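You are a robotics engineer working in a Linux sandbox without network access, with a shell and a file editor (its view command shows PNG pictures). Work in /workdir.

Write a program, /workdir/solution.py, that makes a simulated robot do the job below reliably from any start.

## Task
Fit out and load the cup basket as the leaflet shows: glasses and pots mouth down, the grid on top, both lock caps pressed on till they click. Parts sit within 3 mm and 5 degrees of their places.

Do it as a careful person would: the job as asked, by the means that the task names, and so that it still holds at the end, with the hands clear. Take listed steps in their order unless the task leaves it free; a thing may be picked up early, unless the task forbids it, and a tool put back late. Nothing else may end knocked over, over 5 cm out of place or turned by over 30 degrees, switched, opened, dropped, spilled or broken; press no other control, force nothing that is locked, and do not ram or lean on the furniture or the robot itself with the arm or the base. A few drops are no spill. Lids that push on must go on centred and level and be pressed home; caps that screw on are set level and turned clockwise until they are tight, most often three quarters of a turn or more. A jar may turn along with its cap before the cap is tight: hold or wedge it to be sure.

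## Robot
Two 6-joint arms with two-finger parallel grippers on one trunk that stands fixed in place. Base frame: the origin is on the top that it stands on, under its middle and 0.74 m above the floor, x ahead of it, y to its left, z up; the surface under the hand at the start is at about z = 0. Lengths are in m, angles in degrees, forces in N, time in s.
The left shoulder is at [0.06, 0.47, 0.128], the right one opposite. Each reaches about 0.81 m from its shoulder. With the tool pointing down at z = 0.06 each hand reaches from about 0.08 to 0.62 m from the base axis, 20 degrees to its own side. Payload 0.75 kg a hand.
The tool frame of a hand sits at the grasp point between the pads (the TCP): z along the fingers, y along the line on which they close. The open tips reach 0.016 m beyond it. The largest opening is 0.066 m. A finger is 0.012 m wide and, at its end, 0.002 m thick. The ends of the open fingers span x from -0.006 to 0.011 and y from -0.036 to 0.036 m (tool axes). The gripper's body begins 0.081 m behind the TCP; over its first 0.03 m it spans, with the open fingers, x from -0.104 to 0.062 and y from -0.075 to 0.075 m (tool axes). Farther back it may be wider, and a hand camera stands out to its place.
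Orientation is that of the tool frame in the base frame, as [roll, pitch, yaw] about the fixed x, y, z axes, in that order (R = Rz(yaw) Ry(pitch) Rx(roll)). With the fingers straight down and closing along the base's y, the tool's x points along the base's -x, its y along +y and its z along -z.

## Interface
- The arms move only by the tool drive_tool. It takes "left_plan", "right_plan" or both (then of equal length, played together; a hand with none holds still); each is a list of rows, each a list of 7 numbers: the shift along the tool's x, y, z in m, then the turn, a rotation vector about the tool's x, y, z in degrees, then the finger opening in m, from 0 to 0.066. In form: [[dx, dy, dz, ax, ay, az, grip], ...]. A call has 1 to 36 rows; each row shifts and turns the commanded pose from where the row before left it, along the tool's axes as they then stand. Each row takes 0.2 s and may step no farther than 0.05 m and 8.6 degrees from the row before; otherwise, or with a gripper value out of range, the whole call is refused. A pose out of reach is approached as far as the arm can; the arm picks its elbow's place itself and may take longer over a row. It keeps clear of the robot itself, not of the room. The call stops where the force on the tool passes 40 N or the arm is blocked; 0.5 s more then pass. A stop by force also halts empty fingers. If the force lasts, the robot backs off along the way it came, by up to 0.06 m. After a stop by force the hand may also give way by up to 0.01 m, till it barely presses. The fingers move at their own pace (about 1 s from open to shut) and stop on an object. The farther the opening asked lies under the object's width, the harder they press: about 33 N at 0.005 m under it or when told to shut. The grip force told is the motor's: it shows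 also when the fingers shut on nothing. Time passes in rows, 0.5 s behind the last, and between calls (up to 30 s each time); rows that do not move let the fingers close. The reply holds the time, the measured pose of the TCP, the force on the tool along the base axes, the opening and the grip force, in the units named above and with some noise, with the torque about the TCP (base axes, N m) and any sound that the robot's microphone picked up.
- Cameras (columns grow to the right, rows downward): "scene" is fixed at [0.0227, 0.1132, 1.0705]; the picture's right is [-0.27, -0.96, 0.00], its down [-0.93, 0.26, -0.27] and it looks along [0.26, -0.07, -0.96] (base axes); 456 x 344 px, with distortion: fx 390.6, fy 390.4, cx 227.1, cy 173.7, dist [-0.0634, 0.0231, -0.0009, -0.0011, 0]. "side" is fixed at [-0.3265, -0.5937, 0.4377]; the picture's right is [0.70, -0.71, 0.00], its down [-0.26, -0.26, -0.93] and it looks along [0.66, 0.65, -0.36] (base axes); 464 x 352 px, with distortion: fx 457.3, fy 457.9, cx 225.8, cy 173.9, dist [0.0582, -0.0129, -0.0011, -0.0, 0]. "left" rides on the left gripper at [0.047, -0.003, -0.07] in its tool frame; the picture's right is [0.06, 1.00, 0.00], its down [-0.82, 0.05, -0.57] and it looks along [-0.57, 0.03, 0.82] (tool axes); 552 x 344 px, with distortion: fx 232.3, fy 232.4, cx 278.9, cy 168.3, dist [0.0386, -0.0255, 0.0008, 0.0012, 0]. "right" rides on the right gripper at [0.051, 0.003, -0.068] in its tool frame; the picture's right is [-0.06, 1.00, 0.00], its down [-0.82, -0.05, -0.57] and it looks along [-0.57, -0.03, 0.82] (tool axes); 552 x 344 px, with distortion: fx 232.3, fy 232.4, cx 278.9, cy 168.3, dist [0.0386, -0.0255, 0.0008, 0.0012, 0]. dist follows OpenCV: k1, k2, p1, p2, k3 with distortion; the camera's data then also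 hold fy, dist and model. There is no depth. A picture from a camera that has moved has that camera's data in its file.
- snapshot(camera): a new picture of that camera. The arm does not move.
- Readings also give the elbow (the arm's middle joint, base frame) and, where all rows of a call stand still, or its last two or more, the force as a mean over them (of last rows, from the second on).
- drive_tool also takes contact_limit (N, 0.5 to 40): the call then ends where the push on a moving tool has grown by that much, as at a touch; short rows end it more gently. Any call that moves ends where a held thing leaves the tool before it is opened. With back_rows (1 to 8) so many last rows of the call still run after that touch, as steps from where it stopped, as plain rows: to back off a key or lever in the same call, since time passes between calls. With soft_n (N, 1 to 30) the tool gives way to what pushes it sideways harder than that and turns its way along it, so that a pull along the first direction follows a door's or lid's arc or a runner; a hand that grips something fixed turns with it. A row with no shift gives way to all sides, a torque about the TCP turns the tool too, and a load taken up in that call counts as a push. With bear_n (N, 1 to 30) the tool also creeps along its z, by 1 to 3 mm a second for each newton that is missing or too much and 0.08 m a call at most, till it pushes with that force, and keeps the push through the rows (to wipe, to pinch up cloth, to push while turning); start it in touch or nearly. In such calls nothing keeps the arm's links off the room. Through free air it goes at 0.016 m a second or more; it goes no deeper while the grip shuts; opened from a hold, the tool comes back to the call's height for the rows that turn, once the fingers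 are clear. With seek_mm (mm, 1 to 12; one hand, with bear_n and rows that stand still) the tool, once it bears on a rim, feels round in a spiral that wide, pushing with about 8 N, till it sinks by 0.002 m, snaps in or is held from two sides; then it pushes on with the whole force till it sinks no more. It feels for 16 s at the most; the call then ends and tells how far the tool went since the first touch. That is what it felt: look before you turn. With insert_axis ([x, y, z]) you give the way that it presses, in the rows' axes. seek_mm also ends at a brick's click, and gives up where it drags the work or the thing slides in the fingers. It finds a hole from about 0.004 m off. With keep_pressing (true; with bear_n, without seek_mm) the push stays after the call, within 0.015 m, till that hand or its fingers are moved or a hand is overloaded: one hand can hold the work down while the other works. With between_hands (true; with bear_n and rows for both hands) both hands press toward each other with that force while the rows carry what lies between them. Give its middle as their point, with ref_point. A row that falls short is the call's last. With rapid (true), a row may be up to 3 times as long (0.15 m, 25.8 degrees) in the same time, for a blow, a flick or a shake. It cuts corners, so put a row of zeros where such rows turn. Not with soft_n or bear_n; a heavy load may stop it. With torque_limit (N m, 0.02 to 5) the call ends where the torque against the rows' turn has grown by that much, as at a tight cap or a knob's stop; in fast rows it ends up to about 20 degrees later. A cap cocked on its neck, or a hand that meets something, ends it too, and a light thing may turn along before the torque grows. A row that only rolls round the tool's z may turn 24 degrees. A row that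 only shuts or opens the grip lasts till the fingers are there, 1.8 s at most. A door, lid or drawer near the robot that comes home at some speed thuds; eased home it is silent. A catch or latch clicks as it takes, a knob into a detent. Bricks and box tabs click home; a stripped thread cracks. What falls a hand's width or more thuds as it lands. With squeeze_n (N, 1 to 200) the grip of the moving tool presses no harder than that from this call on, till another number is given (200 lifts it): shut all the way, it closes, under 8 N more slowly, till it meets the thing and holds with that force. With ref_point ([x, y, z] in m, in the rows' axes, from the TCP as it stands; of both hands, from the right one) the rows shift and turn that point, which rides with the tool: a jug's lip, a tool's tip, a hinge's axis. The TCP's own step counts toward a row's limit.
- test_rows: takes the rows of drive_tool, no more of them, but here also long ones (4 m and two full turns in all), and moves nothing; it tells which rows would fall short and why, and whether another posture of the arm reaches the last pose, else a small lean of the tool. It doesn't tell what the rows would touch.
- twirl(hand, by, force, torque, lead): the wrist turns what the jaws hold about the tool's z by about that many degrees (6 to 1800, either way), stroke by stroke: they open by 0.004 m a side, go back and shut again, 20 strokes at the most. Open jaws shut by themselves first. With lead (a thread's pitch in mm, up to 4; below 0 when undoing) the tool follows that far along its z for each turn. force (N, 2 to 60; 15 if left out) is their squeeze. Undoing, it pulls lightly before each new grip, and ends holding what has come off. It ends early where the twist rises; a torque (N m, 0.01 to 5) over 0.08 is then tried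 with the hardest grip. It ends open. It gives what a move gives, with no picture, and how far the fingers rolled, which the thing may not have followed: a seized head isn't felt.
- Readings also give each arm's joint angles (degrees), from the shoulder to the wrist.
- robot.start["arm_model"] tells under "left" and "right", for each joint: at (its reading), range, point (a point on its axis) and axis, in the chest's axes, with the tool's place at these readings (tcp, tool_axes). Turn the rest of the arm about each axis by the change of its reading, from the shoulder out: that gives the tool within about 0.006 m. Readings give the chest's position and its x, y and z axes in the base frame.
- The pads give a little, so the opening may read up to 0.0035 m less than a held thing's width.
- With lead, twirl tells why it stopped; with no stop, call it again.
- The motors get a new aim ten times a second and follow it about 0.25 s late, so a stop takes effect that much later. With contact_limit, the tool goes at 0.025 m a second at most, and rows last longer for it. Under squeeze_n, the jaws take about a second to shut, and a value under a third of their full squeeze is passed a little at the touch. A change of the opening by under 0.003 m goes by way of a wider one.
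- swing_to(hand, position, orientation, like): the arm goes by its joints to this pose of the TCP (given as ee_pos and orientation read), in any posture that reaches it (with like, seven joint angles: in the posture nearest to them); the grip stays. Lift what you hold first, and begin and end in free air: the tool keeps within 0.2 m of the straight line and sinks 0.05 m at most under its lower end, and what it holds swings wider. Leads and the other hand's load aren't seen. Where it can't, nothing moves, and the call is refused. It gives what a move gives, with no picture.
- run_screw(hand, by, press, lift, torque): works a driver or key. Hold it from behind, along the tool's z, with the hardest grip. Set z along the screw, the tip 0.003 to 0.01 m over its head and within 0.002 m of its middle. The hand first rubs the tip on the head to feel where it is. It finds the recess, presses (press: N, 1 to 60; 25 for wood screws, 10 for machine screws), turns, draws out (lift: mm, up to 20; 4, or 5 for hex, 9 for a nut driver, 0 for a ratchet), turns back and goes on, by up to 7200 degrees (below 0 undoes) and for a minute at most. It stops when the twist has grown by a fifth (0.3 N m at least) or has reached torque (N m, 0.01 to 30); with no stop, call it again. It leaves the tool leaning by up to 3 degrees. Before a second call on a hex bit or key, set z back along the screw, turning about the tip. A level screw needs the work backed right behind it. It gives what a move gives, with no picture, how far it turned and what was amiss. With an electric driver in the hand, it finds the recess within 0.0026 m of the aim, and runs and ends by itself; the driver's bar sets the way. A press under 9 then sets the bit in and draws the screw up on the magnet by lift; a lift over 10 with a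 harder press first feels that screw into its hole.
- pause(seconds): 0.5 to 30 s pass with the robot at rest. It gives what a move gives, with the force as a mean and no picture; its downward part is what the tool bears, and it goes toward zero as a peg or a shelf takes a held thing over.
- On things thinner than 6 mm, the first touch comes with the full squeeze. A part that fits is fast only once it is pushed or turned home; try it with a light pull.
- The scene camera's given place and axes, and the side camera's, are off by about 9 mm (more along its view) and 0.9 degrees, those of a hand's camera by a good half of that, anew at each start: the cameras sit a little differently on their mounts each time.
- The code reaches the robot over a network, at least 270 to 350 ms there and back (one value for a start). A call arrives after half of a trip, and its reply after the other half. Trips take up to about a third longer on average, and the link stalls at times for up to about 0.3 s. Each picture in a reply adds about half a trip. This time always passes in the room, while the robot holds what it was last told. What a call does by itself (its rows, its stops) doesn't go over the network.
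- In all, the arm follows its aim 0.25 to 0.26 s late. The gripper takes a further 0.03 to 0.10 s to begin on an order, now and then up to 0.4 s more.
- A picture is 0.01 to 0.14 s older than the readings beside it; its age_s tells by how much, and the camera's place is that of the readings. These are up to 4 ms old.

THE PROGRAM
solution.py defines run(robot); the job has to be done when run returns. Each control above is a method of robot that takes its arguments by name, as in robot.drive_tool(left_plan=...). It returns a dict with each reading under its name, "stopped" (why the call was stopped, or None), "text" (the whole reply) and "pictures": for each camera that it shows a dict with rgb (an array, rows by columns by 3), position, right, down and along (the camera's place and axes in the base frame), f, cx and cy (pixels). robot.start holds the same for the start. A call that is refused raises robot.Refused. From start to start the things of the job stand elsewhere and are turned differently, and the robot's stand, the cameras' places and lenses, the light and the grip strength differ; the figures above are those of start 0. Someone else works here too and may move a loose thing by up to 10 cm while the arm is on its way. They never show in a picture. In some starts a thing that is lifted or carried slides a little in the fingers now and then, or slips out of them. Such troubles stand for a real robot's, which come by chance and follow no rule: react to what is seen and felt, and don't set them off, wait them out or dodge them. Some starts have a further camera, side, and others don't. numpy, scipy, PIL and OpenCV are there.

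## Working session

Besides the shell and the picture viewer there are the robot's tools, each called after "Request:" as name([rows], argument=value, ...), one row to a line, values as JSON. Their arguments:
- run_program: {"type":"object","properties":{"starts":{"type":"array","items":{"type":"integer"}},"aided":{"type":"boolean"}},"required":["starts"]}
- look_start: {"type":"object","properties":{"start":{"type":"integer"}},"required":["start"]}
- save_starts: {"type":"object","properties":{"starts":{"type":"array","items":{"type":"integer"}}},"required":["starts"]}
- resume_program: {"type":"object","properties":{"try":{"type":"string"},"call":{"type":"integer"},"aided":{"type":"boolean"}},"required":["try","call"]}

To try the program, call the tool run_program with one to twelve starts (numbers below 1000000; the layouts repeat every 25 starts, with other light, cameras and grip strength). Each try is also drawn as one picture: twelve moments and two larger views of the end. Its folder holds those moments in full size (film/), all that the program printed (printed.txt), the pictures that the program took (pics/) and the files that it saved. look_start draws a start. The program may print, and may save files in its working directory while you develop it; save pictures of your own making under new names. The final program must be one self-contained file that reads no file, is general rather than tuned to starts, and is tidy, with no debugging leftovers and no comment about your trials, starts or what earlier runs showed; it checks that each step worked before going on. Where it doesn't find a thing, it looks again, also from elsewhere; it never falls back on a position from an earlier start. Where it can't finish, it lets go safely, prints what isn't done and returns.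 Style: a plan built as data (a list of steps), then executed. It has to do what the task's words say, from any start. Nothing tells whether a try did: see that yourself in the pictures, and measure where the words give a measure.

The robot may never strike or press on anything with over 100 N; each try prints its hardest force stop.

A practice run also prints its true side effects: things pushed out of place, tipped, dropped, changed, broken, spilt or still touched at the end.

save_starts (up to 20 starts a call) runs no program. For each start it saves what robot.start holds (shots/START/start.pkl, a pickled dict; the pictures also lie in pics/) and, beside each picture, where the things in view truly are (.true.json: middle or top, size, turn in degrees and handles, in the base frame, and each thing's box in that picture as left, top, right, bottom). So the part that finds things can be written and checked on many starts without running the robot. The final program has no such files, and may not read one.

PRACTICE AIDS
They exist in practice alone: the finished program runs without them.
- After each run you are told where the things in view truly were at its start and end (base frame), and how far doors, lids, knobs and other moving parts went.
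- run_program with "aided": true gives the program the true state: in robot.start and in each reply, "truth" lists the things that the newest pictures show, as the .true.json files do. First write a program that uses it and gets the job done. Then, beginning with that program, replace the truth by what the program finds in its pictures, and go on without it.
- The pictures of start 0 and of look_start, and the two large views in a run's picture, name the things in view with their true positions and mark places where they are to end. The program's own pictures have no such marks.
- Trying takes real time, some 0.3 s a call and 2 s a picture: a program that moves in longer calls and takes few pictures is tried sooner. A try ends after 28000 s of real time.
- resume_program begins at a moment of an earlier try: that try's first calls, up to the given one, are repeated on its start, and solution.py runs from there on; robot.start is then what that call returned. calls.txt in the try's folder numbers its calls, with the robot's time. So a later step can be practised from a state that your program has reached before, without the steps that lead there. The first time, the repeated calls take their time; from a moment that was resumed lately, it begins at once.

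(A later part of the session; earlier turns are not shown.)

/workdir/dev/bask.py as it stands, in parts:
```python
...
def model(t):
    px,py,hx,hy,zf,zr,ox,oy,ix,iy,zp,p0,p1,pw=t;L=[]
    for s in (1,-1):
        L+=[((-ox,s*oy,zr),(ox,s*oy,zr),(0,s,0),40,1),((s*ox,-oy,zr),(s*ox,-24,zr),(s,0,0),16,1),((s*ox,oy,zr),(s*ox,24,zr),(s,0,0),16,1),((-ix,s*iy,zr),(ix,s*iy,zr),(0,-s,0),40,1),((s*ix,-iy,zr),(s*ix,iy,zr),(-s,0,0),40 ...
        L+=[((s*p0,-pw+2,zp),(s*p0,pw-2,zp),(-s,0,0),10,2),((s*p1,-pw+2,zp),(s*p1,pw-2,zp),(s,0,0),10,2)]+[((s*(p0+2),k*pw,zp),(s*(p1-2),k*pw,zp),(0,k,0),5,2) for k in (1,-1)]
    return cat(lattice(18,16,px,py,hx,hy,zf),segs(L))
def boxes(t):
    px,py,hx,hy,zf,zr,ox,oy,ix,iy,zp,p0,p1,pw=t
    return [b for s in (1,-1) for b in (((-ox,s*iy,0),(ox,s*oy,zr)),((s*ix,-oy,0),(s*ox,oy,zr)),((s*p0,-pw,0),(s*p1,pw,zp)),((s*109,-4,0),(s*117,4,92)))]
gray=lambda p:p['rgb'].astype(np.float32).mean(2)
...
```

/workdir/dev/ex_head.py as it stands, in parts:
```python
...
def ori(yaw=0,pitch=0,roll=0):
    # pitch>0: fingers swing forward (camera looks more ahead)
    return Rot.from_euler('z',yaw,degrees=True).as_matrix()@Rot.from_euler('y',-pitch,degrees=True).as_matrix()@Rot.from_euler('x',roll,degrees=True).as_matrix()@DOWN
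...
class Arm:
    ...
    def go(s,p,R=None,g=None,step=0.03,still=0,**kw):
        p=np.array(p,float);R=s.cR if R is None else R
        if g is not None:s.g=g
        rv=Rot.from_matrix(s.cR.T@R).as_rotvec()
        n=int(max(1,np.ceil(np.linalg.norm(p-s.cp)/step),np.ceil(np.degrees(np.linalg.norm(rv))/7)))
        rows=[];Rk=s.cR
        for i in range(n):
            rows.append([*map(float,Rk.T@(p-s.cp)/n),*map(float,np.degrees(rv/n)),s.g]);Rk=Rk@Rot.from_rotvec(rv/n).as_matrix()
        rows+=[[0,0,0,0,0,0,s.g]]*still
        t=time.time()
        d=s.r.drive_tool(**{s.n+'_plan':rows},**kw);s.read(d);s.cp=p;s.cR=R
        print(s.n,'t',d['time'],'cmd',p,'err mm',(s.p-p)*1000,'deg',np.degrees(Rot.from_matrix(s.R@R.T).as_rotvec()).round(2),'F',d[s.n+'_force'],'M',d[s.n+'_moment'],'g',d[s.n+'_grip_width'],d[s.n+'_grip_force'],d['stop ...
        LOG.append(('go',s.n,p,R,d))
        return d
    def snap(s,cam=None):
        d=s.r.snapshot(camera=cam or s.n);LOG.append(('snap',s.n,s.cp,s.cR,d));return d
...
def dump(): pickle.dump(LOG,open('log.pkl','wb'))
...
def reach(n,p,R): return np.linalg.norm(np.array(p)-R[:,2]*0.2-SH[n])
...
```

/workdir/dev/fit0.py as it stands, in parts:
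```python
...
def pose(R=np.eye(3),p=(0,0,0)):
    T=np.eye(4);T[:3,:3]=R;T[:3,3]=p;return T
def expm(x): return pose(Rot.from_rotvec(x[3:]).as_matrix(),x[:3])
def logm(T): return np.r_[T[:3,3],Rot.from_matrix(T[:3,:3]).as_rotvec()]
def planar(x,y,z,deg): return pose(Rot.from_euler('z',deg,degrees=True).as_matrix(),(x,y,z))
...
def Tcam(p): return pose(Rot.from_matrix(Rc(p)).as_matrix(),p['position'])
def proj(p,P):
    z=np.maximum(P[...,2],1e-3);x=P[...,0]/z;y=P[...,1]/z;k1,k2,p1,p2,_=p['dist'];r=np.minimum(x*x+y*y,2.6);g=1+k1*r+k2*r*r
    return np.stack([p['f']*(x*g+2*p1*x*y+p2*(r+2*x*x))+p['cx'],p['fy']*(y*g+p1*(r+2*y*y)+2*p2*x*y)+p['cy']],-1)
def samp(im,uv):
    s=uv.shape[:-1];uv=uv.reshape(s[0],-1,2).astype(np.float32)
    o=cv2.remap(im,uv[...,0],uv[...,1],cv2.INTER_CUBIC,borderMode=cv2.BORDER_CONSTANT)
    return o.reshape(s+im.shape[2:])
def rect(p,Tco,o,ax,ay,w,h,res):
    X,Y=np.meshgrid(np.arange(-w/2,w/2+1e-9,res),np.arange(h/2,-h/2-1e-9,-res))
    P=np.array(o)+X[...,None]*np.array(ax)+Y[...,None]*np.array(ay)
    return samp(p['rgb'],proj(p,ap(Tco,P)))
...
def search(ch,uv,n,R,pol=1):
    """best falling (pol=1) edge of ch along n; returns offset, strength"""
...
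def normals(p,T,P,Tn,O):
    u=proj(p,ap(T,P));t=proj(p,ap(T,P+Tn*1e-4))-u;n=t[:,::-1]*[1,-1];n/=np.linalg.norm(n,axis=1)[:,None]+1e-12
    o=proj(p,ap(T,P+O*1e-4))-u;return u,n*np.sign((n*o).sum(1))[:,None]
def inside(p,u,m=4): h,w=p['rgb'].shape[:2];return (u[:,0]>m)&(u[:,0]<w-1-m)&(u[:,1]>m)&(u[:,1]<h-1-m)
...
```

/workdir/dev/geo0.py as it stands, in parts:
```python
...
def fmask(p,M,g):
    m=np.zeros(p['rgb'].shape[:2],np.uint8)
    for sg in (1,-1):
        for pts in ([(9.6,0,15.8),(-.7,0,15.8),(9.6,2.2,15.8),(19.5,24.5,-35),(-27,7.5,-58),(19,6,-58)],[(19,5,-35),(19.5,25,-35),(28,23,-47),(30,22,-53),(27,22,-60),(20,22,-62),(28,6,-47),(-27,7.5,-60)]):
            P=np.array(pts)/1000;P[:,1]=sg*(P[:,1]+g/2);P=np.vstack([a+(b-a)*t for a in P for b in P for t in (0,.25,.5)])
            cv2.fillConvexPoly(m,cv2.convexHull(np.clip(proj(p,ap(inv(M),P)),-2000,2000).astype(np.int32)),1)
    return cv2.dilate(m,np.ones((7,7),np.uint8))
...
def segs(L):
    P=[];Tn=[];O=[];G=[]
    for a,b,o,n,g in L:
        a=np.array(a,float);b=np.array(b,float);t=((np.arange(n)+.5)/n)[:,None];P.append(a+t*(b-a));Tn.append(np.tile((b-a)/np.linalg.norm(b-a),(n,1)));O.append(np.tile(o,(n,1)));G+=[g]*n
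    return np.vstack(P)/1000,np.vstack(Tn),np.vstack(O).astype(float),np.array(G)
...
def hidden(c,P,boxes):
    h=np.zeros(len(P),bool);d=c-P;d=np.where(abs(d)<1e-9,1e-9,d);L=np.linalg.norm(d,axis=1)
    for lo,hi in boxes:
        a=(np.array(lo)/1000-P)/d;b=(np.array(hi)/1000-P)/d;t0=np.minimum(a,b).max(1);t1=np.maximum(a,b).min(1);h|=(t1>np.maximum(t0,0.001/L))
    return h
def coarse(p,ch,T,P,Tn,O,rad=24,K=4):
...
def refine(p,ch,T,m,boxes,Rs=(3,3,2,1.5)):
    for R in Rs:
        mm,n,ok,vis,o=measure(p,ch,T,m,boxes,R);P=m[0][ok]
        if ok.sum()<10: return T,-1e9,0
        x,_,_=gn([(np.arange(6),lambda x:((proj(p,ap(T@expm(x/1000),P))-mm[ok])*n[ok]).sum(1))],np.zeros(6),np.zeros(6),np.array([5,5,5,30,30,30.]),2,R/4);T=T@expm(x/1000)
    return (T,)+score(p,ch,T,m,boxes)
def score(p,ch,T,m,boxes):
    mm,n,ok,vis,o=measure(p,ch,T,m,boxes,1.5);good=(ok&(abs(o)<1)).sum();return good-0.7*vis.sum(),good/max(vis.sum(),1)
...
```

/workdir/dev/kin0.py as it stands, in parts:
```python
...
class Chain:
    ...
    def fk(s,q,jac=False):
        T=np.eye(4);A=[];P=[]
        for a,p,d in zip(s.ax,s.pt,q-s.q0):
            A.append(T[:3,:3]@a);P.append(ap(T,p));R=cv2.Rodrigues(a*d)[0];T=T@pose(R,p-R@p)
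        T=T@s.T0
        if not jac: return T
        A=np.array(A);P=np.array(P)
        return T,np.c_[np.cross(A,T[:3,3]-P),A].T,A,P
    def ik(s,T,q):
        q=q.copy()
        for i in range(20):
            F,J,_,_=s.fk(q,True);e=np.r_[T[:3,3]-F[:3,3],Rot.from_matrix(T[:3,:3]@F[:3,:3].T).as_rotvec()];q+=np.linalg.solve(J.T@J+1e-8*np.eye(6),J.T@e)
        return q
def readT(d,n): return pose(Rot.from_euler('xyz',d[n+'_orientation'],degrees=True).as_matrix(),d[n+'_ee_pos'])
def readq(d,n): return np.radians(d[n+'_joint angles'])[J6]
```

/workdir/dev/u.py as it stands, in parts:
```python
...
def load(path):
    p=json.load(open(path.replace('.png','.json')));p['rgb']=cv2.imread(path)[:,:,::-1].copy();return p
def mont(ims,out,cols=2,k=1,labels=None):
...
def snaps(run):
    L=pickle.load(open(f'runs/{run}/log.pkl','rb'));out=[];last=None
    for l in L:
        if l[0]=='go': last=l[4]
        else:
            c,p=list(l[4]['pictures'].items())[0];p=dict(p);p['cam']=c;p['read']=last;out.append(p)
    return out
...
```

View /workdir/v/a.png

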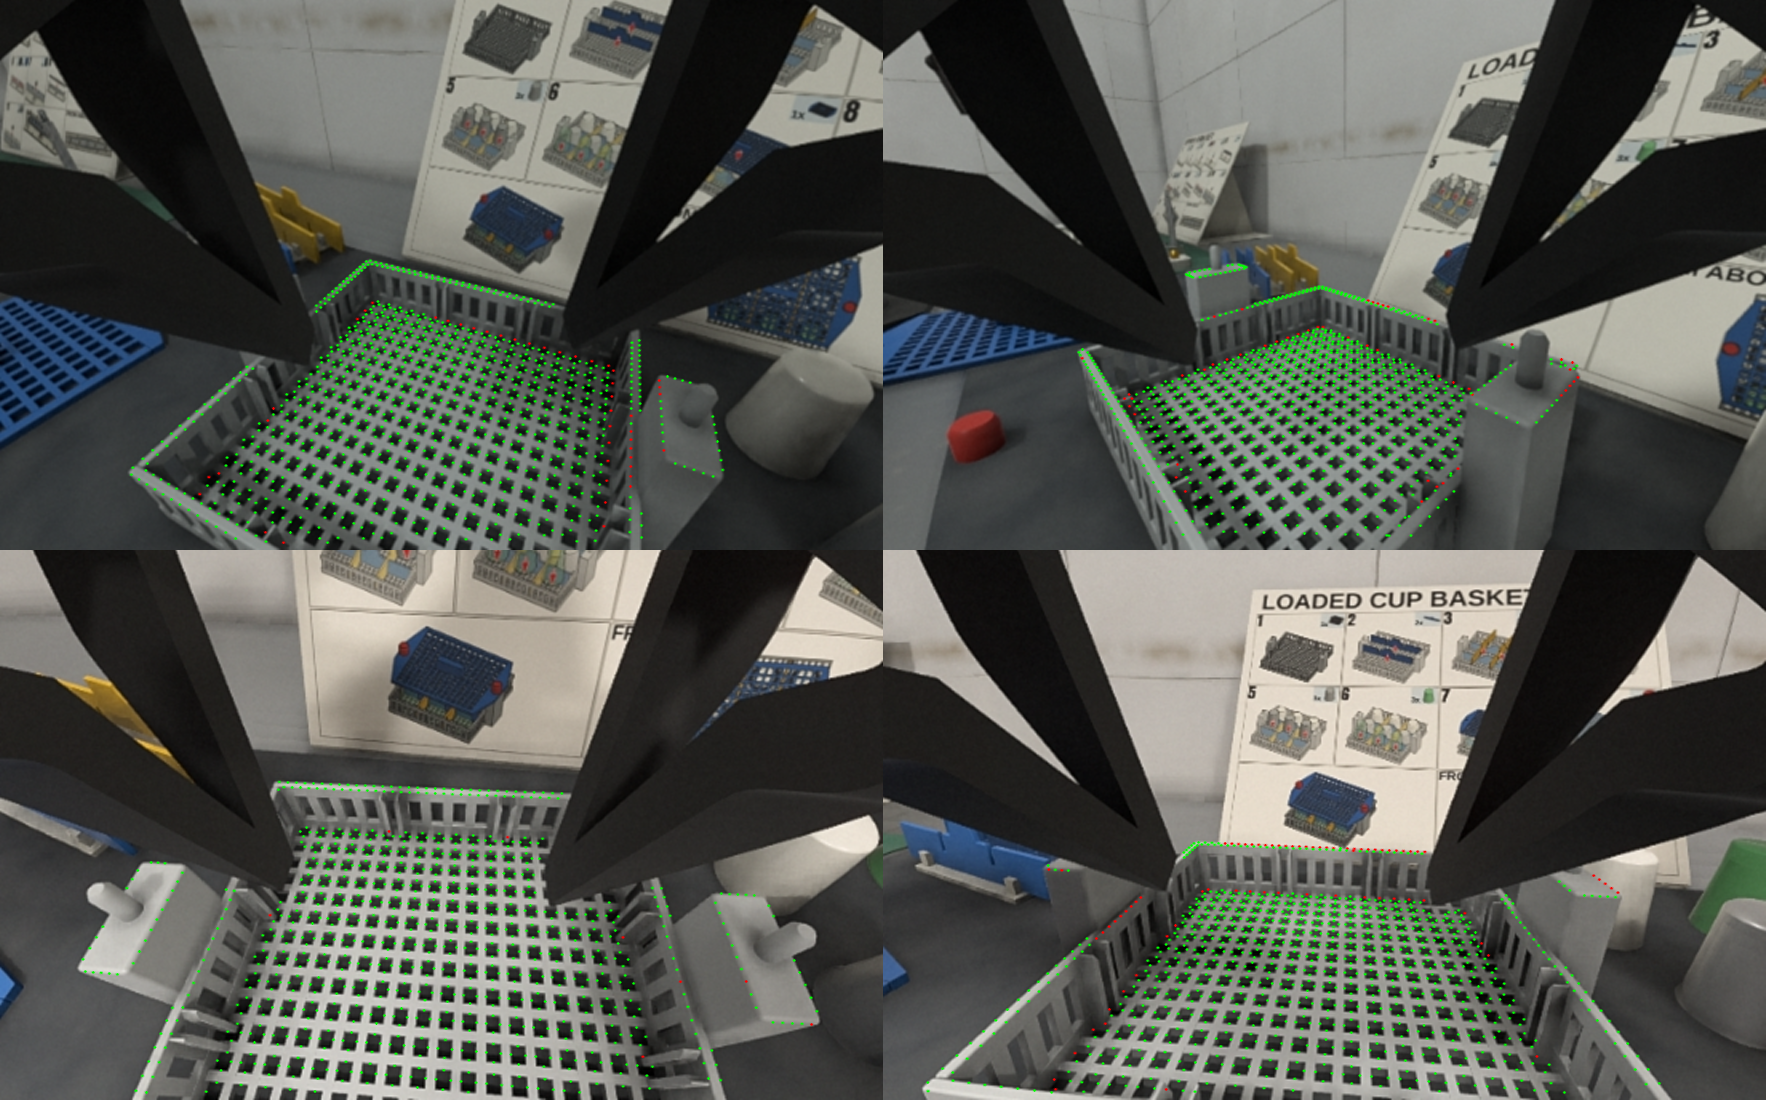

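```bash
cd /workdir; cat > dev/kid.py <<'E'
import sys;sys.path.insert(0,'dev')
from geo0 import *
np.set_printoptions(precision=2)
th,V=pickle.load(open('dev/bask.pkl','rb'));B=planar(.384,.018,.002,93)
st=pickle.load(open('shots/10/start.pkl','rb'));C={n:Chain(st['arm_model'][n]) for n in ('left','right')}
for run in ('10','35'):
  for n in ('left','right'):
    W=[p for p in V if p['run']==run and p['cam']==n];print(run,n)
    for k,p in enumerate(W):
        Tt=B@inv(p['Tco'])@inv(p['M']);qr=C[n].ik(p['tool'],p['q']);qt=C[n].ik(Tt,qr)
        if run=='10' and n=='left' or k<6: print(np.degrees(qr).round(0),'dq',np.degrees(qt-qr),'dp',(Tt-p['tool'])[:3,3]*1000)
E
python3 dev/kid.py
```

```text
10 left
[54. 24. 68.  0. 78. -1.] dq [-0.04  1.05 -1.46 -0.82  1.36  1.02] dp [ 3.33  0.74 -1.66]
[58. 26. 65. -5. 80. 28.] dq [-0.11  0.87 -1.22 -0.9   1.27  0.9 ] dp [ 3.75  1.77 -1.18]
[ 50.  27.  63.   6.  82. -38.] dq [ 0.09  1.19 -1.75 -0.85  1.72  1.19] dp [ 2.1   0.65 -1.94]
[ 54.   2. 114.   2.  30.  -2.] dq [-0.17  0.86 -0.74 -0.4   0.83  0.45] dp [ 2.45  0.02 -3.54]
[55. 45. 37. -0. 97. 57.] dq [-0.03  1.23 -2.11 -1.01  1.75  1.06] dp [ 2.98  2.24 -0.93]
[ 75.  28.  78. -36.  71.  90.] dq [-0.19  0.28 -0.33 -1.51  0.59  1.2 ] dp [5.75 1.71 2.16]
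[ 37.   9. 103.  35.  49. -70.] dq [ 0.13  1.08 -1.34 -0.76  1.73  1.13] dp [-0.54 -1.62 -2.81]
[ 43.  18.  86.  29.  53. -40.] dq [ 0.07  1.08 -1.43 -0.77  1.69  1.11] dp [ 0.28 -0.82 -3.4 ]
[60. 17. 88. -2. 49. 16.] dq [-0.14  0.74 -0.86 -0.59  0.97  0.7 ] dp [ 3.05  0.68 -2.52]
[61. 18. 73. -9. 88. 36.] dq [-0.11  0.72 -0.89 -1.15  1.03  1.02] dp [ 4.33  2.05 -0.33]
[ 51.  23.  67.  -4.  90. -16.] dq [ 0.03  1.2  -1.66 -1.01  1.57  1.12] dp [ 3.41  1.01 -0.98]
[ 65.   6.  94. -14.  72.  63.] dq [-0.33  0.56 -0.57 -1.05  0.81  0.86] dp [ 5.36  2.57 -0.36]
[ 58.  15.  80.  -8.  76. -18.] dq [-0.11  0.9  -1.11 -0.82  1.19  0.96] dp [ 3.72  1.18 -1.17]
[ 50.   9.  99.  16.  55. -68.] dq [-0.09  0.99 -1.15 -0.63  1.62  0.75] dp [ 1.41  0.84 -2.83]
[ 55.   6. 103.   5.  42. -23.] dq [-0.13  0.84 -0.86 -0.4   1.1   0.49] dp [ 1.99  0.2  -3.11]
[58. 20. 75.  3. 78. 43.] dq [-0.14  0.83 -1.02 -0.99  1.25  0.91] dp [ 3.94  2.26 -1.85]
[ 39.  15.  83.  26.  73. -91.] dq [ 0.14  1.06 -1.3  -0.9   1.66  1.21] dp [ 0.48  0.77 -3.17]
[ 44.  14.  95.  20.  51. -33.] dq [ 0.03  1.08 -1.39 -0.72  1.64  0.98] dp [ 1.1  -0.47 -2.93]
[50. 21. 68.  3. 77. 25.] dq [-0.04  1.1  -1.52 -0.91  1.51  1.03] dp [ 3.4   1.25 -2.  ]
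[ 54.   9.  90.  11.  61. -30.] dq [-0.15  0.86 -0.92 -0.55  1.26  0.7 ] dp [ 2.3   1.17 -2.92]
[ 39.   4. 105.  20.  61. -21.] dq [-0.05  1.18 -1.28 -0.89  1.48  0.93] dp [ 2.32  0.8  -2.72]
[54. 18. 85.  1. 62. -1.] dq [-0.05  0.95 -1.21 -0.78  1.26  0.88] dp [ 3.11  0.56 -2.08]
[54. 18. 85.  1. 62. -1.] dq [-0.08  0.94 -1.22 -0.77  1.26  0.87] dp [ 3.24  0.71 -1.99]
[53. 19. 84.  1. 62. -2.] dq [-0.1   0.94 -1.24 -0.69  1.32  0.84] dp [ 3.14  0.77 -1.88]
[53. 19. 84.  1. 62. -2.] dq [-0.09  0.93 -1.19 -0.72  1.25  0.86] dp [ 3.13  0.83 -2.07]
[53. 19. 84.  1. 62. -2.] dq [-0.1   0.92 -1.16 -0.67  1.23  0.73] dp [ 3.07  0.87 -2.22]
[53. 19. 84.  1. 62. -2.] dq [-0.08  0.96 -1.22 -0.75  1.32  0.87] dp [ 3.09  0.91 -2.22]
[54. 19. 84.  1. 62. -2.] dq [-0.07  0.91 -1.13 -0.78  1.2   0.88] dp [ 3.12  0.9  -2.18]
[54. 19. 84.  1. 62. -1.] dq [-0.08  0.9  -1.12 -0.77  1.2   0.87] dp [ 3.13  0.96 -2.16]
[54. 19. 84.  1. 63. -1.] dq [-0.08  0.93 -1.19 -0.76  1.26  0.85] dp [ 3.17  0.83 -2.  ]
[54. 19. 84.  1. 63. -1.] dq [-0.09  0.86 -1.09 -0.75  1.18  0.83] dp [ 3.12  1.03 -1.95]
[54. 19. 84.  1. 63. -1.] dq [-0.07  0.89 -1.1  -0.78  1.2   0.85] dp [ 3.06  1.01 -2.19]
[54. 19. 84.  1. 63. -1.] dq [-0.07  0.97 -1.24 -0.79  1.29  0.86] dp [ 3.26  0.73 -2.11]
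[54. 19. 84.  1. 62. -1.] dq [-0.08  0.98 -1.23 -0.79  1.32  0.84] dp [ 3.22  0.87 -2.25]
[54. 19. 85.  1. 62. -1.] dq [-0.12  0.9  -1.17 -0.7   1.25  0.75] dp [ 3.27  1.   -1.93]
10 right
[57. 19. 80. -1. 62.  2.] dq [ 0.14  0.19  0.06 -0.36 -0.58  0.15] dp [ 0.85  1.54 -1.39]
[ 64.  22.  75. -12.  67.  37.] dq [ 0.21  0.34 -0.14 -0.59 -0.2   0.38] dp [ 0.58  1.49 -1.66]
[ 48.  18.  85.  15.  57. -37.] dq [ 0.16  0.11  0.14 -0.18 -0.33 -0.1 ] dp [-0.31  0.75 -1.6 ]
[ 57.   5. 115.  -5.  22.   6.] dq [ 0.31  0.17  0.16 -2.01 -0.53  1.61] dp [ 0.21  0.72 -1.07]
[ 56.  45.  38.   1.  82. -40.] dq [ 0.17  0.31 -0.21 -0.31 -0.18  0.15] dp [ 0.05  1.45 -1.87]
[ 67.  21.  82. -25.  62.  32.] dq [ 0.19  0.43 -0.2  -0.51 -0.1   0.35] dp [ 0.32  1.73 -1.87]
35 left
[ 43.  18.  86.  29.  53. -40.] dq [ 0.07  1.02 -1.45 -0.75  1.78  1.05] dp [ 0.   -0.75 -2.87]
[60. 17. 88. -2. 49. 16.] dq [-0.19  0.73 -0.9  -0.46  1.09  0.53] dp [ 3.    0.86 -2.29]
[61. 19. 72. -9. 89. 35.] dq [-0.12  0.72 -0.94 -1.05  1.12  0.97] dp [ 4.08  2.12 -0.22]
[ 51.  23.  66.  -3.  90. -16.] dq [ 0.01  1.14 -1.58 -0.96  1.55  1.03] dp [ 3.23  1.23 -0.94]
[ 65.   6.  93. -14.  72.  62.] dq [-0.32  0.56 -0.64 -0.94  0.87  0.79] dp [ 5.09  2.35 -0.08]
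[ 57.  16.  80.  -8.  76. -18.] dq [-0.12  0.81 -1.   -0.78  1.12  0.91] dp [ 3.56  1.42 -1.05]
35 right
[ 56.  44.  39.   1.  82. -40.] dq [ 0.17  0.32 -0.16 -0.32 -0.25  0.16] dp [ 0.19  1.51 -2.23]
[ 67.  21.  82. -25.  62.  32.] dq [ 0.19  0.46 -0.27 -0.51  0.02  0.34] dp [ 0.33  1.59 -1.87]
[ 63.  38.  52. -19.  86.  45.] dq [ 0.04  0.28 -0.02 -0.29 -0.35  0.09] dp [ 1.14  0.95 -2.14]
[ 64.  45.  38. -16. 100.  47.] dq [ 0.04  0.29 -0.03 -0.27 -0.33  0.1 ] dp [ 1.05  0.95 -2.42]
[ 68.  32.  68. -17.  63.  20.] dq [ 0.14  0.6  -0.51 -0.48 -0.    0.18] dp [ 0.81  2.   -2.36]
[57. 36. 57. -7. 78. 29.] dq [ 0.09  0.26 -0.04 -0.35 -0.31  0.11] dp [ 0.9  0.9 -2. ]
```

```bash
cd /workdir; cat > dev/kid.py <<'E'
import sys;sys.path.insert(0,'dev')
from geo0 import *
np.set_printoptions(precision=2)
st=pickle.load(open('shots/10/start.pkl','rb'));C={n:Chain(st['arm_model'][n]) for n in ('left','right')}
def grav(c,q):
    T,J,A,P=c.fk(q,True);cs=[(1,(P[1]+P[2])/2,.9),(2,(P[2]+P[4])/2,.7),(5,P[4]+T[:3,2]*.08,.7),(5,ap(T,(-.08,0,-.1)),.1)]
    return np.array([sum(m*9.81*np.cross(x-P[j],[0,0,-1])@A[j] for k,x,m in cs if k>=j) for j in range(6)])
def ident(W,n,B,show=False):
    for p in W: p['qr']=C[n].ik(p['tool'],p['q']);p['tau']=grav(C[n],p['qr'])
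    def res(x,sd):
        r=[]
        for p in W:
            Tm=B@expm(x[:6]/1000)@inv(p['Tco'])@inv(p['M'])@expm(x[6:12]/1000);Tk=C[n].fk(p['qr']+(x[12:18]+x[18:24]*p['tau'])/1000)
            r.append(np.r_[(Tm-Tk)[:3,3]*1000,Rot.from_matrix(Tm[:3,:3]@Tk[:3,:3].T).as_rotvec()*200])
        return np.r_[np.ravel(r),0.2*x/sd]
    for nm,sd in (('base',[30]*6+[1e-3]*18),('base+mount',[30]*6+[1,1,1,30,30,30]+[1e-3]*12),('planar+off',[30,30,.01,.01,.01,30]+[.5,.1,.5,1,1,1]+[30]*6+[1e-3]*6),('planar+off+flex',[30,30,.01,.01,.01,30]+[.5,.1,.5,1,1,1]+[30]*12),('all',[30]*6+[3,3,3,30,30,30]+[30]*12)):
        s=least_squares(res,np.zeros(24),args=(np.array(sd),),max_nfev=6);r=s.fun[:-24].reshape(-1,6);print('  ',nm.ljust(16),'rms',r.std(0),s.x.round(1)[np.array(sd)>.02])
    if show: print(r)
if __name__=='__main__':
  th,V=pickle.load(open('dev/bask.pkl','rb'));B=planar(.384,.018,.002,93)
  for run in ('10','60'):
    for n in ('left','right'):
        print(run,n);ident([p for p in V if p['run']==run and p['cam']==n][:-10],n,B)
E
python3 dev/kid.py
```

```text
10 left
   base             rms [1.35 1.34 1.54 0.97 2.13 1.63] [ -3.9   3.1   3.2  -3.1  18.5 -11.3]
   base+mount       rms [0.85 0.75 1.77 0.61 1.52 1.45] [-5.6  2.6 -0.2  1.7 20.4  0.7  1.   0.6 -3.9 -2.9  0.2 14.7]
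   planar+off       rms [0.4  0.38 0.34 0.39 0.59 0.46] [  3.    2.3   0.5   1.2  -0.2  -0.2  -2.6   1.7   7.8   0.4   0.2   3.6 -16.2  15.8  10.5]
   planar+off+flex  rms [0.4  0.38 0.24 0.39 0.51 0.49] [  3.4   2.6   0.9   1.1  -0.2  -0.4  -2.5   1.7   7.9   0.7   1.    0.2 -16.4  14.9  11.1   0.   -0.4   1.6  -1.9   1.7  -0. ]
   all              rms [0.37 0.37 0.29 0.37 0.43 0.54] [  2.8   2.9  -1.4   1.2   1.9   1.6   1.   -0.2  -1.3  -3.6   2.7  10.2   1.1   1.8   0.2 -15.7  13.4  10.2   0.   -0.5   1.9  -1.    1.7  -0.1]
10 right
   base             rms [0.37 0.31 0.3  0.24 0.4  0.2 ] [-1.1  1.4  1.7  6.  -1.2 -0.4]
   base+mount       rms [0.21 0.19 0.2  0.16 0.25 0.2 ] [ 0.   1.   2.9  4.6 -3.5  6.7  1.1  0.   0.8  2.9  3.2  6.8]
   planar+off       rms [0.25 0.24 0.21 0.21 0.28 0.25] [-0.9 -2.1  3.8  0.8  0.  -0.1  0.6  3.   0.  -2.6  4.9 -0.9 -3.9 -4.1 -6.3]
   planar+off+flex  rms [0.24 0.23 0.2  0.19 0.31 0.24] [ -1.2  -3.    2.6   0.9   0.1  -0.1   0.4   3.3   0.   -4.3   6.4  -1.3  -3.7  -4.4  -6.9  -0.   -0.1  -0.3   0.9   4.9 -14.2]
   all              rms [0.2  0.17 0.14 0.17 0.25 0.19] [-1.8 -0.1 -4.3 11.4  6.   3.4  1.4 -0.   0.7  3.   2.7  3.3 -3.2 12.8  2.6 -0.7 -0.5 -3.3 -0.   0.  -1.   7.3 -0.6  1.8]
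60 left
   base             rms [1.17 1.14 1.02 0.61 1.75 1.48] [ -4.6   2.7   3.2  -3.9  19.5 -10.6]
   base+mount       rms [0.66 0.59 1.26 0.39 1.25 1.34] [-6.   2.2  0.5 -0.1 20.9  1.3  1.   0.5 -3.1 -1.3  0.5 14.1]
   planar+off       rms [0.31 0.32 0.34 0.36 0.47 0.49] [  2.6   2.5   1.    1.    0.    0.5  -1.4   1.9   6.9   0.6   0.9   3.2 -15.3  15.5  11.7]
   planar+off+flex  rms [0.32 0.3  0.31 0.37 0.41 0.5 ] [  3.1   2.9   1.3   0.9   0.    0.3  -1.6   1.9   6.9   0.9   0.5   0.4 -15.6  14.8  12.3   0.   -0.3   1.5  -1.    1.8  -0.1]
   all              rms [0.29 0.28 0.33 0.34 0.34 0.54] [  2.1   3.2  -1.2   0.8   2.1   2.3   0.8   0.1  -0.6  -2.4   3.1  10.5   1.5   1.5   0.4 -15.1  13.3  10.5  -0.   -0.3   1.5  -0.    1.7  -0.1]
60 right
   base             rms [0.36 0.22 0.23 0.19 0.23 0.17] [-1.3  1.4  1.5  5.7 -0.3  0.2]
   base+mount       rms [0.17 0.14 0.16 0.13 0.13 0.13] [-0.3  1.   2.4  4.2 -2.4  5.7  0.9 -0.1  0.5  2.1  3.1  5.2]
   planar+off       rms [0.17 0.17 0.16 0.16 0.17 0.1 ] [-1.  -1.9  3.6  0.7 -0.  -0.1  0.7  2.4  0.  -2.3  4.  -0.3 -3.8 -5.  -4.9]
   planar+off+flex  rms [0.17 0.16 0.16 0.14 0.14 0.09] [-0.7 -2.3  3.9  0.6  0.   0.   0.3  1.7  0.  -2.7  6.9 -2.  -2.9 -6.4 -5.8 -0.  -0.2 -0.2 -6.7  5.9  1.9]
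   all              rms [0.13 0.15 0.1  0.12 0.12 0.08] [-1.1 -1.  -1.   5.7  1.6  3.6  0.9  0.   0.7  1.8  1.7  2.8 -2.9  8.7  2.3 -0.8 -3.7 -2.9 -0.  -0.1 -1.2 -3.8  2.8  9.7]
```

```bash
cd /workdir
sed -i "s/^        print(s.n,'t'/        if VERB:print(s.n,'t'/; s/^LOG=\[\]/LOG=[];VERB=False/" dev/ex_head.py; cat dev/ex_head.py > solution.py; cat >> solution.py <<'E'
def run(robot):
    t0=time.time()
    L=Arm(robot,'left');Rr=Arm(robot,'right')
    L.go([0.3,0.35,0.27],ori(-10));L.go([0.3,0.6,0.25],ori(28));Rr.go([0.3,-0.35,0.27],ori(10));Rr.go([0.3,-0.6,0.25],ori(-28))
    L.snap('scene');L.snap();Rr.snap()
    rng=np.random.default_rng(1)
    B=np.array([0.36,0.03,0.01])
    for A,sg in ((L,-1),(Rr,1)):
        A.go([0.25,-sg*0.35,0.2],ori(sg*40));A.snap()
        A.go([0.42,-sg*0.3,0.17],ori(sg*70));A.snap()
        A.go([0.3,-sg*0.2,0.17],ori(sg*55));A.snap()
        n=0
        while n<12:
            R=ori(sg*rng.uniform(10,150),rng.uniform(-5,35),rng.uniform(-15,15))
            p=np.array([rng.uniform(.25,.37),-sg*rng.uniform(-0.02,.16)+.03,rng.uniform(.125,.19)])
            c=p+R@np.array([0.049,0,-0.069]);d=R.T@(B-c);d/=np.linalg.norm(d)
            if reach(A.n,p,R)>0.595 or d@np.array([-.26,0,.966])<0.95: continue
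            A.go(p,R,still=3);A.snap();n+=1
        A.go([0.25,-sg*0.35,0.25],ori(sg*40))
    dump();print('real',time.time()-t0)
E
```

```text
(no output)
```

Request:
run_program(starts=[0,1,2,3,4,5,7,9,12,13,14,16], aided=true)

```text
start 0: the program ran to its end; ended at 118 s after 69 calls; force stops 0; side effects: none; picture: runs/006_start0/film.png
truly, at the start (base frame, m): 
truly, at the end (base frame, m): 
real 86.71425271034241

start 1: the program ran to its end; ended at 112 s after 69 calls; force stops 0; side effects: none; picture: runs/006_start1/film.png
truly, at the start (base frame, m): 
truly, at the end (base frame, m): 
real 75.68989706039429

start 2: the program ran to its end; ended at 116 s after 69 calls; force stops 0; side effects: none; picture: runs/006_start2/film.png
truly, at the start (base frame, m): 
truly, at the end (base frame, m): 
real 83.49547410011292

start 3: the program ran to its end; ended at 118 s after 69 calls; force stops 0; side effects: none; picture: runs/006_start3/film.png
truly, at the start (base frame, m): 
truly, at the end (base frame, m): 
real 78.18864274024963

start 4: the program ran to its end; ended at 111 s after 69 calls; force stops 0; side effects: none; picture: runs/006_start4/film.png
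truly, at the start (base frame, m): 
truly, at the end (base frame, m): 
real 82.53476309776306

start 5: the program ran to its end; ended at 120 s after 69 calls; force stops 0; side effects: none; picture: runs/006_start5/film.png
truly, at the start (base frame, m): 
truly, at the end (base frame, m): 
real 81.86448955535889

start 7: the program ran to its end; ended at 120 s after 69 calls; force stops 0; side effects: none; picture: runs/006_start7/film.png
truly, at the start (base frame, m): 
truly, at the end (base frame, m): 
real 77.94042587280273

start 9: the program ran to its end; ended at 114 s after 69 calls; force stops 0; side effects: none; picture: runs/006_start9/film.png
truly, at the start (base frame, m): 
truly, at the end (base frame, m): 
real 84.98487377166748

start 12: the program ran to its end; ended at 112 s after 69 calls; force stops 0; side effects: none; picture: runs/006_start12/film.png
truly, at the start (base frame, m): 
truly, at the end (base frame, m): 
real 77.07195568084717

start 13: the program ran to its end; ended at 112 s after 69 calls; force stops 0; side effects: none; picture: runs/006_start13/film.png
truly, at the start (base frame, m): 
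truly, at the end (base frame, m): 
real 74.99224519729614

start 14: the program ran to its end; ended at 116 s after 69 calls; force stops 0; side effects: none; picture: runs/006_start14/film.png
truly, at the start (base frame, m): 
truly, at the end (base frame, m): 
real 84.68936228752136

start 16: the program ran to its end; ended at 120 s after 69 calls; force stops 0; side effects: none; picture: runs/006_start16/film.png
truly, at the start (base frame, m): 
truly, at the end (base frame, m): 
real 81.67627930641174
```

```bash
cd /workdir; ls runs
```

```text
001_start0
003_start0
004_start10
005_start10
005_start35
005_start60
006_start0
006_start1
006_start12
006_start13
006_start14
006_start16
006_start2
006_start3
006_start4
006_start5
006_start7
006_start9
```

```bash
cd /workdir; df -h . | tail -1; du -sh runs; python3 -c "
import sys;sys.path.insert(0,'dev')
from geo0 import *
ss=[0,1,2,3,4,5,7,9,12,13,14,16];ims=[]
for s in ss:
    p=snaps(f'006_start{s}')[0];ims.append(rect(p,inv(Tcam(p)),(.33,0.03,.03),(0,-1,0),(1,0,0),1.08,.68,.0017))
mont(ims,'v/a.png',3,1,ss)
"
```

```text
/dev/vda        252G  2.2G   79G   3% /
623M	runs
```

View /workdir/v/a.png

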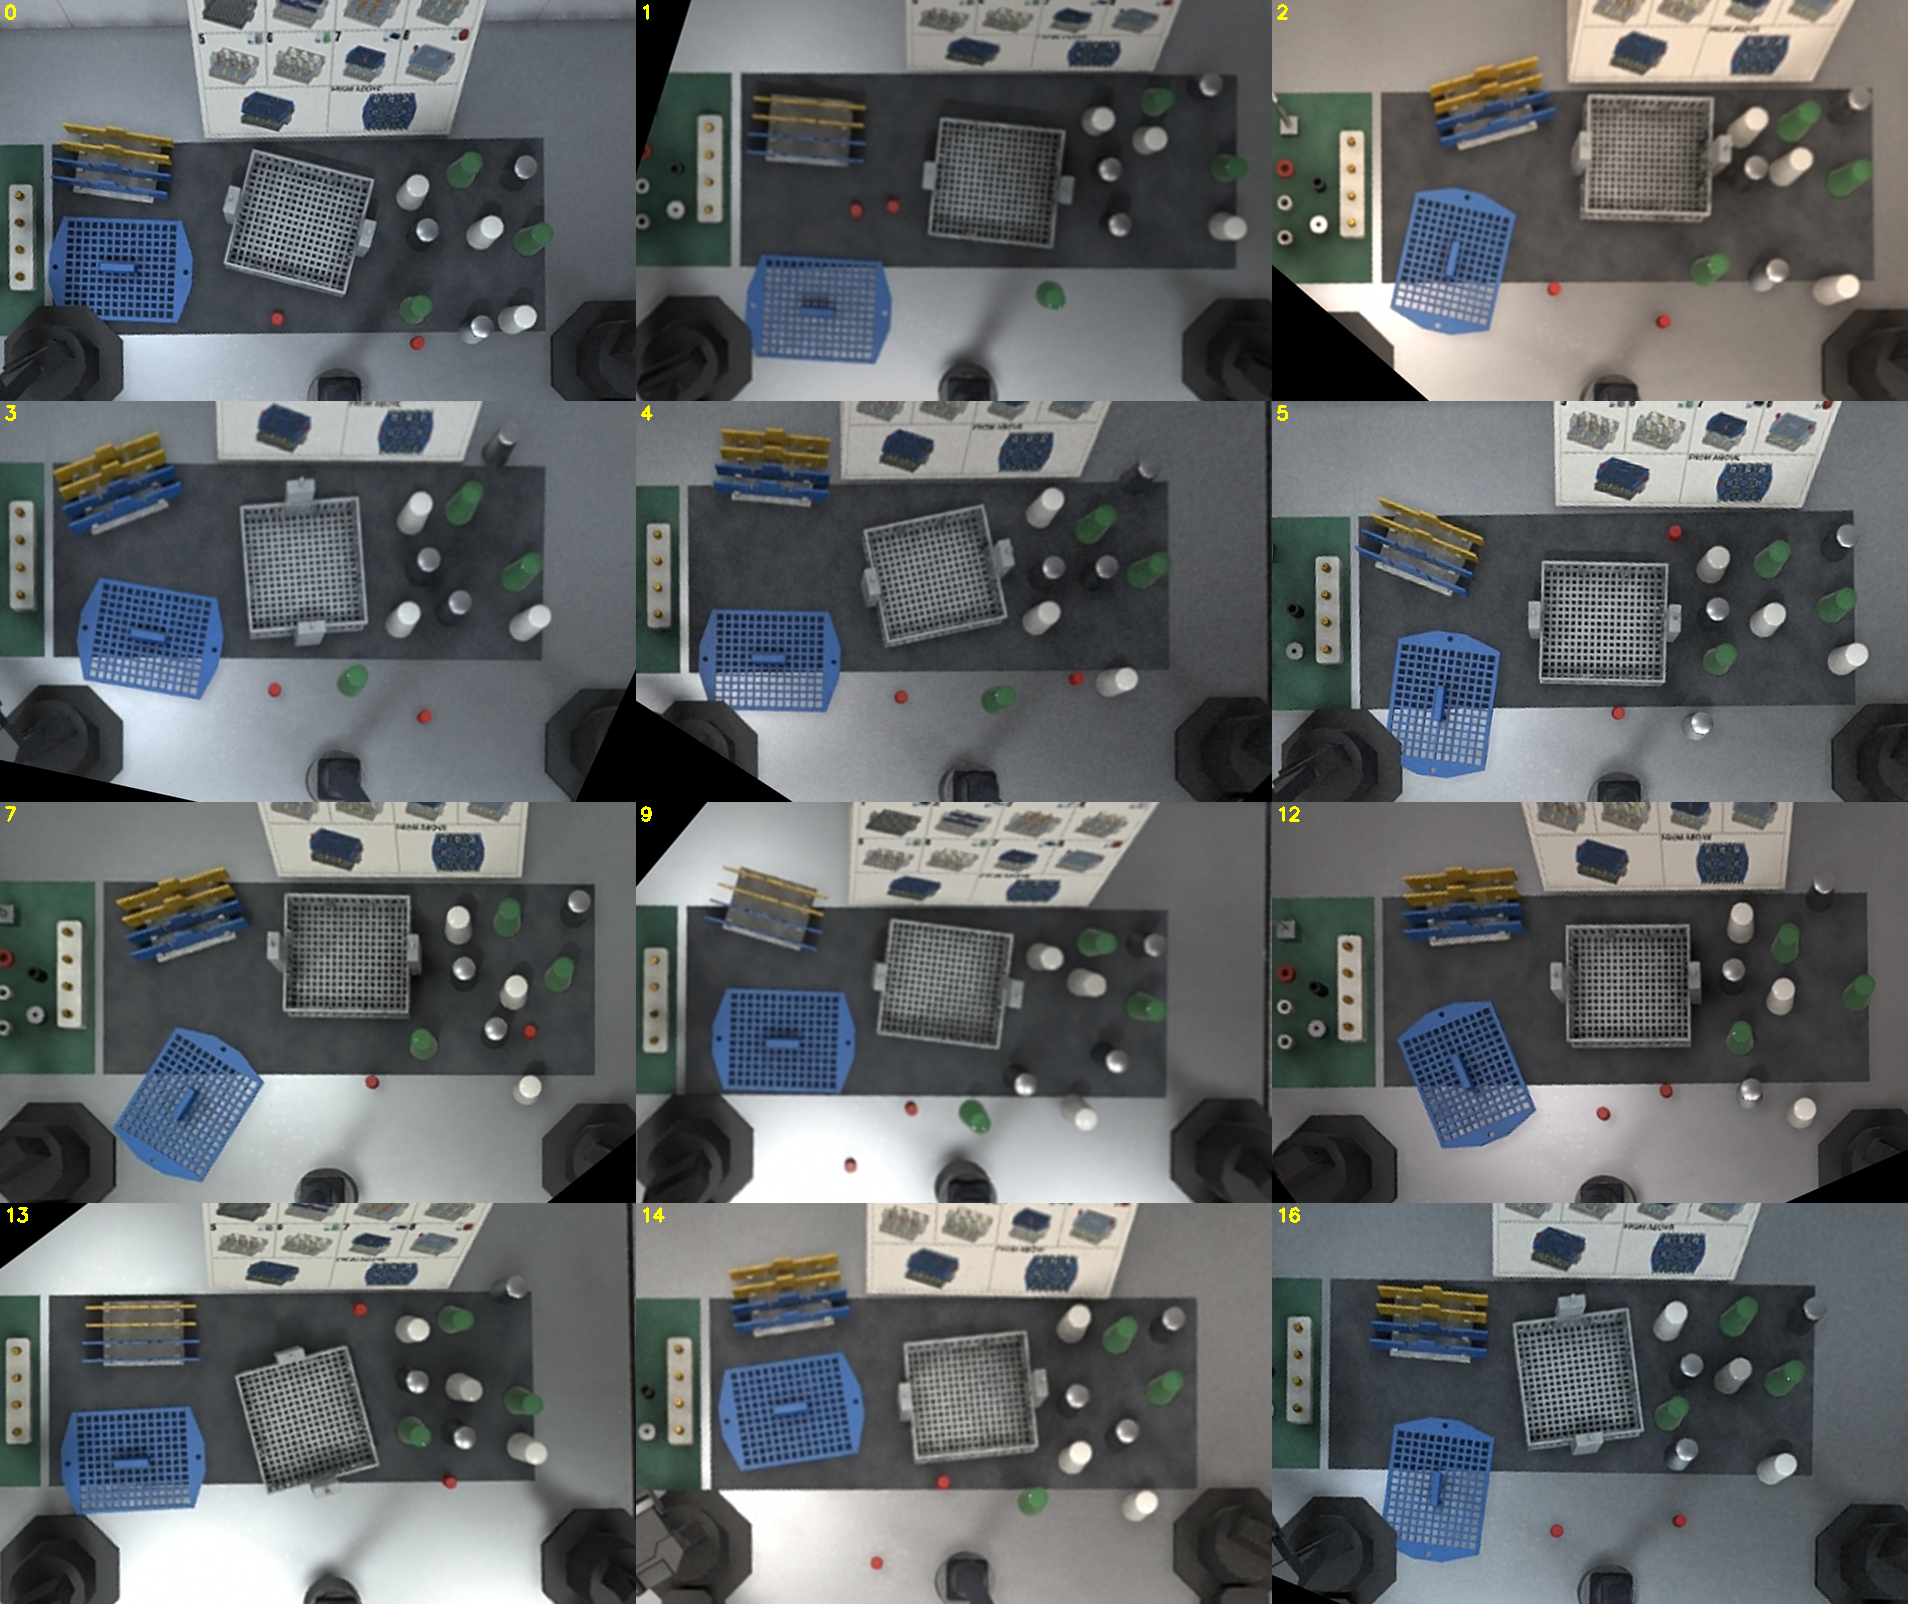

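```bash
cd /workdir; cat > dev/kid2.py <<'E'
import sys;sys.path.insert(0,'dev')
from kid import *
from bask import model,boxes,gray
th=np.array([11.11,11.75,3.3,3.6,4,40.65,104,98,100,94.1,72,103.1,122,21.9]);m=model(th);bx=boxes(th)
def fmodel(g):
    L=[]
    for s in (1,-1):
        f=lambda x,y,z:(x-.9,s*(y+g*500),z)
        L+=[(f(-1.5,.25,13),f(-20.71,5.62,-40),(0,s,0),24,0),(f(9.95,3.03,13),f(18.88,22.94,-32),(-1,0,0),24,0),(f(7,-.05,15.65),f(0,-.09,15.56),(0,s,0),6,0)]
    return segs(L)
def mount(p,g,M0):
    ch=cv2.GaussianBlur(np.log(gray(p)+10),(0,0),1.2);P,Tn,O,_=fmodel(g);u,nn=normals(p,inv(M0),P,Tn,O)
    D=np.stack(np.meshgrid(*[np.arange(-.014,.0141,.001)]*3),-1).reshape(-1,3)
    U=proj(p,ap(inv(M0),P)[None]-D[:,None]);sc=np.clip(samp(ch,U-2*nn)-samp(ch,U+2*nn),-.3,.3).mean(1);x=np.r_[D[sc.argmax()]*1000,0,0,0]
    for R in (5,3,2):
        u,nn=normals(p,inv(M0@expm(x/1000)),P,Tn,O);o,s=search(gray(p),u,nn,R);ok=(s>8)&inside(p,u);mm=u+o[:,None]*nn
        x,rs,_=gn([(np.arange(6),lambda x:((proj(p,ap(inv(M0@expm(x/1000)),P))-mm)*nn).sum(1)[ok])],x,np.zeros(6),np.array([3,3,5,6,6,6.]),3,R/6)
    return M0@expm(x/1000)
def lock(p,T):
    ch=gray(p);v=~hidden(inv(T)[:3,3],m[0],bx)
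    T=max((refine(p,ch,t,m,bx) for t in coarse(p,ch,T,*[a[v] for a in m[:3]],rad=36,K=2)),key=lambda r:r[1])[0]
    T=max((T@pose(p=(i*th[0]/1000,j*th[1]/1000,0)) for i in range(-2,3) for j in range(-2,3)),key=lambda t:score(p,ch,t,m,bx)[0])
    p['Tco'],_,p['q_']=refine(p,ch,T,m,bx)
def find_basket(p):
    r=.002;im=np.log(rect(p,inv(Tcam(p)),(.35,0,.0425),(1,0,0),(0,-1,0),.6,.7,r).mean(2).astype(np.float32)+10);im=np.clip(im-cv2.GaussianBlur(im,(0,0),3),-.15,.15);best=(-9,)
    for yaw in range(0,180,2):
        t=np.zeros((161,161),np.uint8);c=ap(planar(0,0,0,yaw),np.array([[1,1,0],[1,-1,0],[-1,-1,0],[-1,1,0]])*[.102,.096,0])[:,:2]/r+80;cv2.polylines(t,[(c*16).astype(np.int32)],True,255,1,cv2.LINE_AA,4)
        s=cv2.matchTemplate(im,t.astype(np.float32)/t.sum(),cv2.TM_CCORR);y,x=np.unravel_index(s.argmax(),s.shape)
        best=max(best,(s.max(),.05+(x+80)*r,-.35+(y+80)*r,yaw))
    return best
if __name__=='__main__':
  out={}
  for s in [0,1,2,3,4,5,7,9,12,13,14,16]:
    S=snaps(f'006_start{s}');b=find_basket(S[0]);B=planar(b[1],b[2],.002,b[3]);print(s,np.array(b))
    for n,k,W in (('left',1,S[3:18]),('right',2,S[18:33])):
        M=mount(S[k],.066,inv(readT(S[k]['read'],n))@Tcam(S[k]))
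        for p in W: p['M']=M;p['tool']=readT(p['read'],n);p['q']=readq(p['read'],n);p['T']=p['tool']@M;p['mask']=fmask(p,M,.066)
        for p in W[3:]: lock(p,inv(p['T'])@B)
        G=[p for p in W[3:] if p['q_']>.88];E=np.array([logm(inv(p['tool'])@B@inv(p['Tco'])@inv(M)) for p in G]);print(n,len(G),'err mm',E[:,:3].mean(0)*1000,'deg',np.degrees(np.linalg.norm(E[:,3:],axis=1)).mean().round(1))
    out[s]=(B,[{k:v for k,v in p.items() if k not in('rgb','mask')} for p in S])
  pickle.dump(out,open('dev/kid2.pkl','wb'))
E
time python3 dev/kid2.py
```

```text
Traceback (most recent call last):
  File "/workdir/dev/kid2.py", line 34, in <module>
    S=snaps(f'006_start{s}');b=find_basket(S[0]);B=planar(b[1],b[2],.002,b[3]);print(s,np.array(b))
                               ~~~~~~~~~~~^^^^^^
  File "/workdir/dev/kid2.py", line 28, in find_basket
    s=cv2.matchTemplate(im,t.astype(np.float32)/t.sum(),cv2.TM_CCORR);y,x=np.unravel_index(s.argmax(),s.shape)
cv2.error: OpenCV(4.12.0) /io/opencv/modules/imgproc/src/templmatch.cpp:1168: error: (-215:Assertion failed) (depth == CV_8U || depth == CV_32F) && type == _templ.type() && _img.dims() <= 2 in function 'matchTemplate'


real	0m0.331s
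user	0m0.487s
sys	0m0.048s
```

```bash
cd /workdir; sed -i 's|t.astype(np.float32)/t.sum()|(t/t.sum()).astype(np.float32)|' dev/kid2.py; time python3 dev/kid2.py
```

```text
0 [ 0.13  0.29  0.06 76.  ]
left 11 err mm [-2.19 -6.86  1.51] deg 4.8
right 12 err mm [ 1.79 -2.73  2.55] deg 2.6
1 [ 0.14  0.36 -0.04 84.  ]Traceback (most recent call last):
  File "/workdir/dev/kid2.py", line 39, in <module>
    G=[p for p in W[3:] if p['q_']>.88];E=np.array([logm(inv(p['tool'])@B@inv(p['Tco'])@inv(M)) for p in G]);print(n,len(G),'err mm',E[:,:3].mean(0)*1000,'deg',np.degrees(np.linalg.norm(E[:,3:],axis=1)).mean().round(1))
                                                                                                                                     ~^^^^^^
IndexError: too many indices for array: array is 1-dimensional, but 2 were indexed

real	0m6.953s
user	0m6.671s
sys	0m0.532s
```

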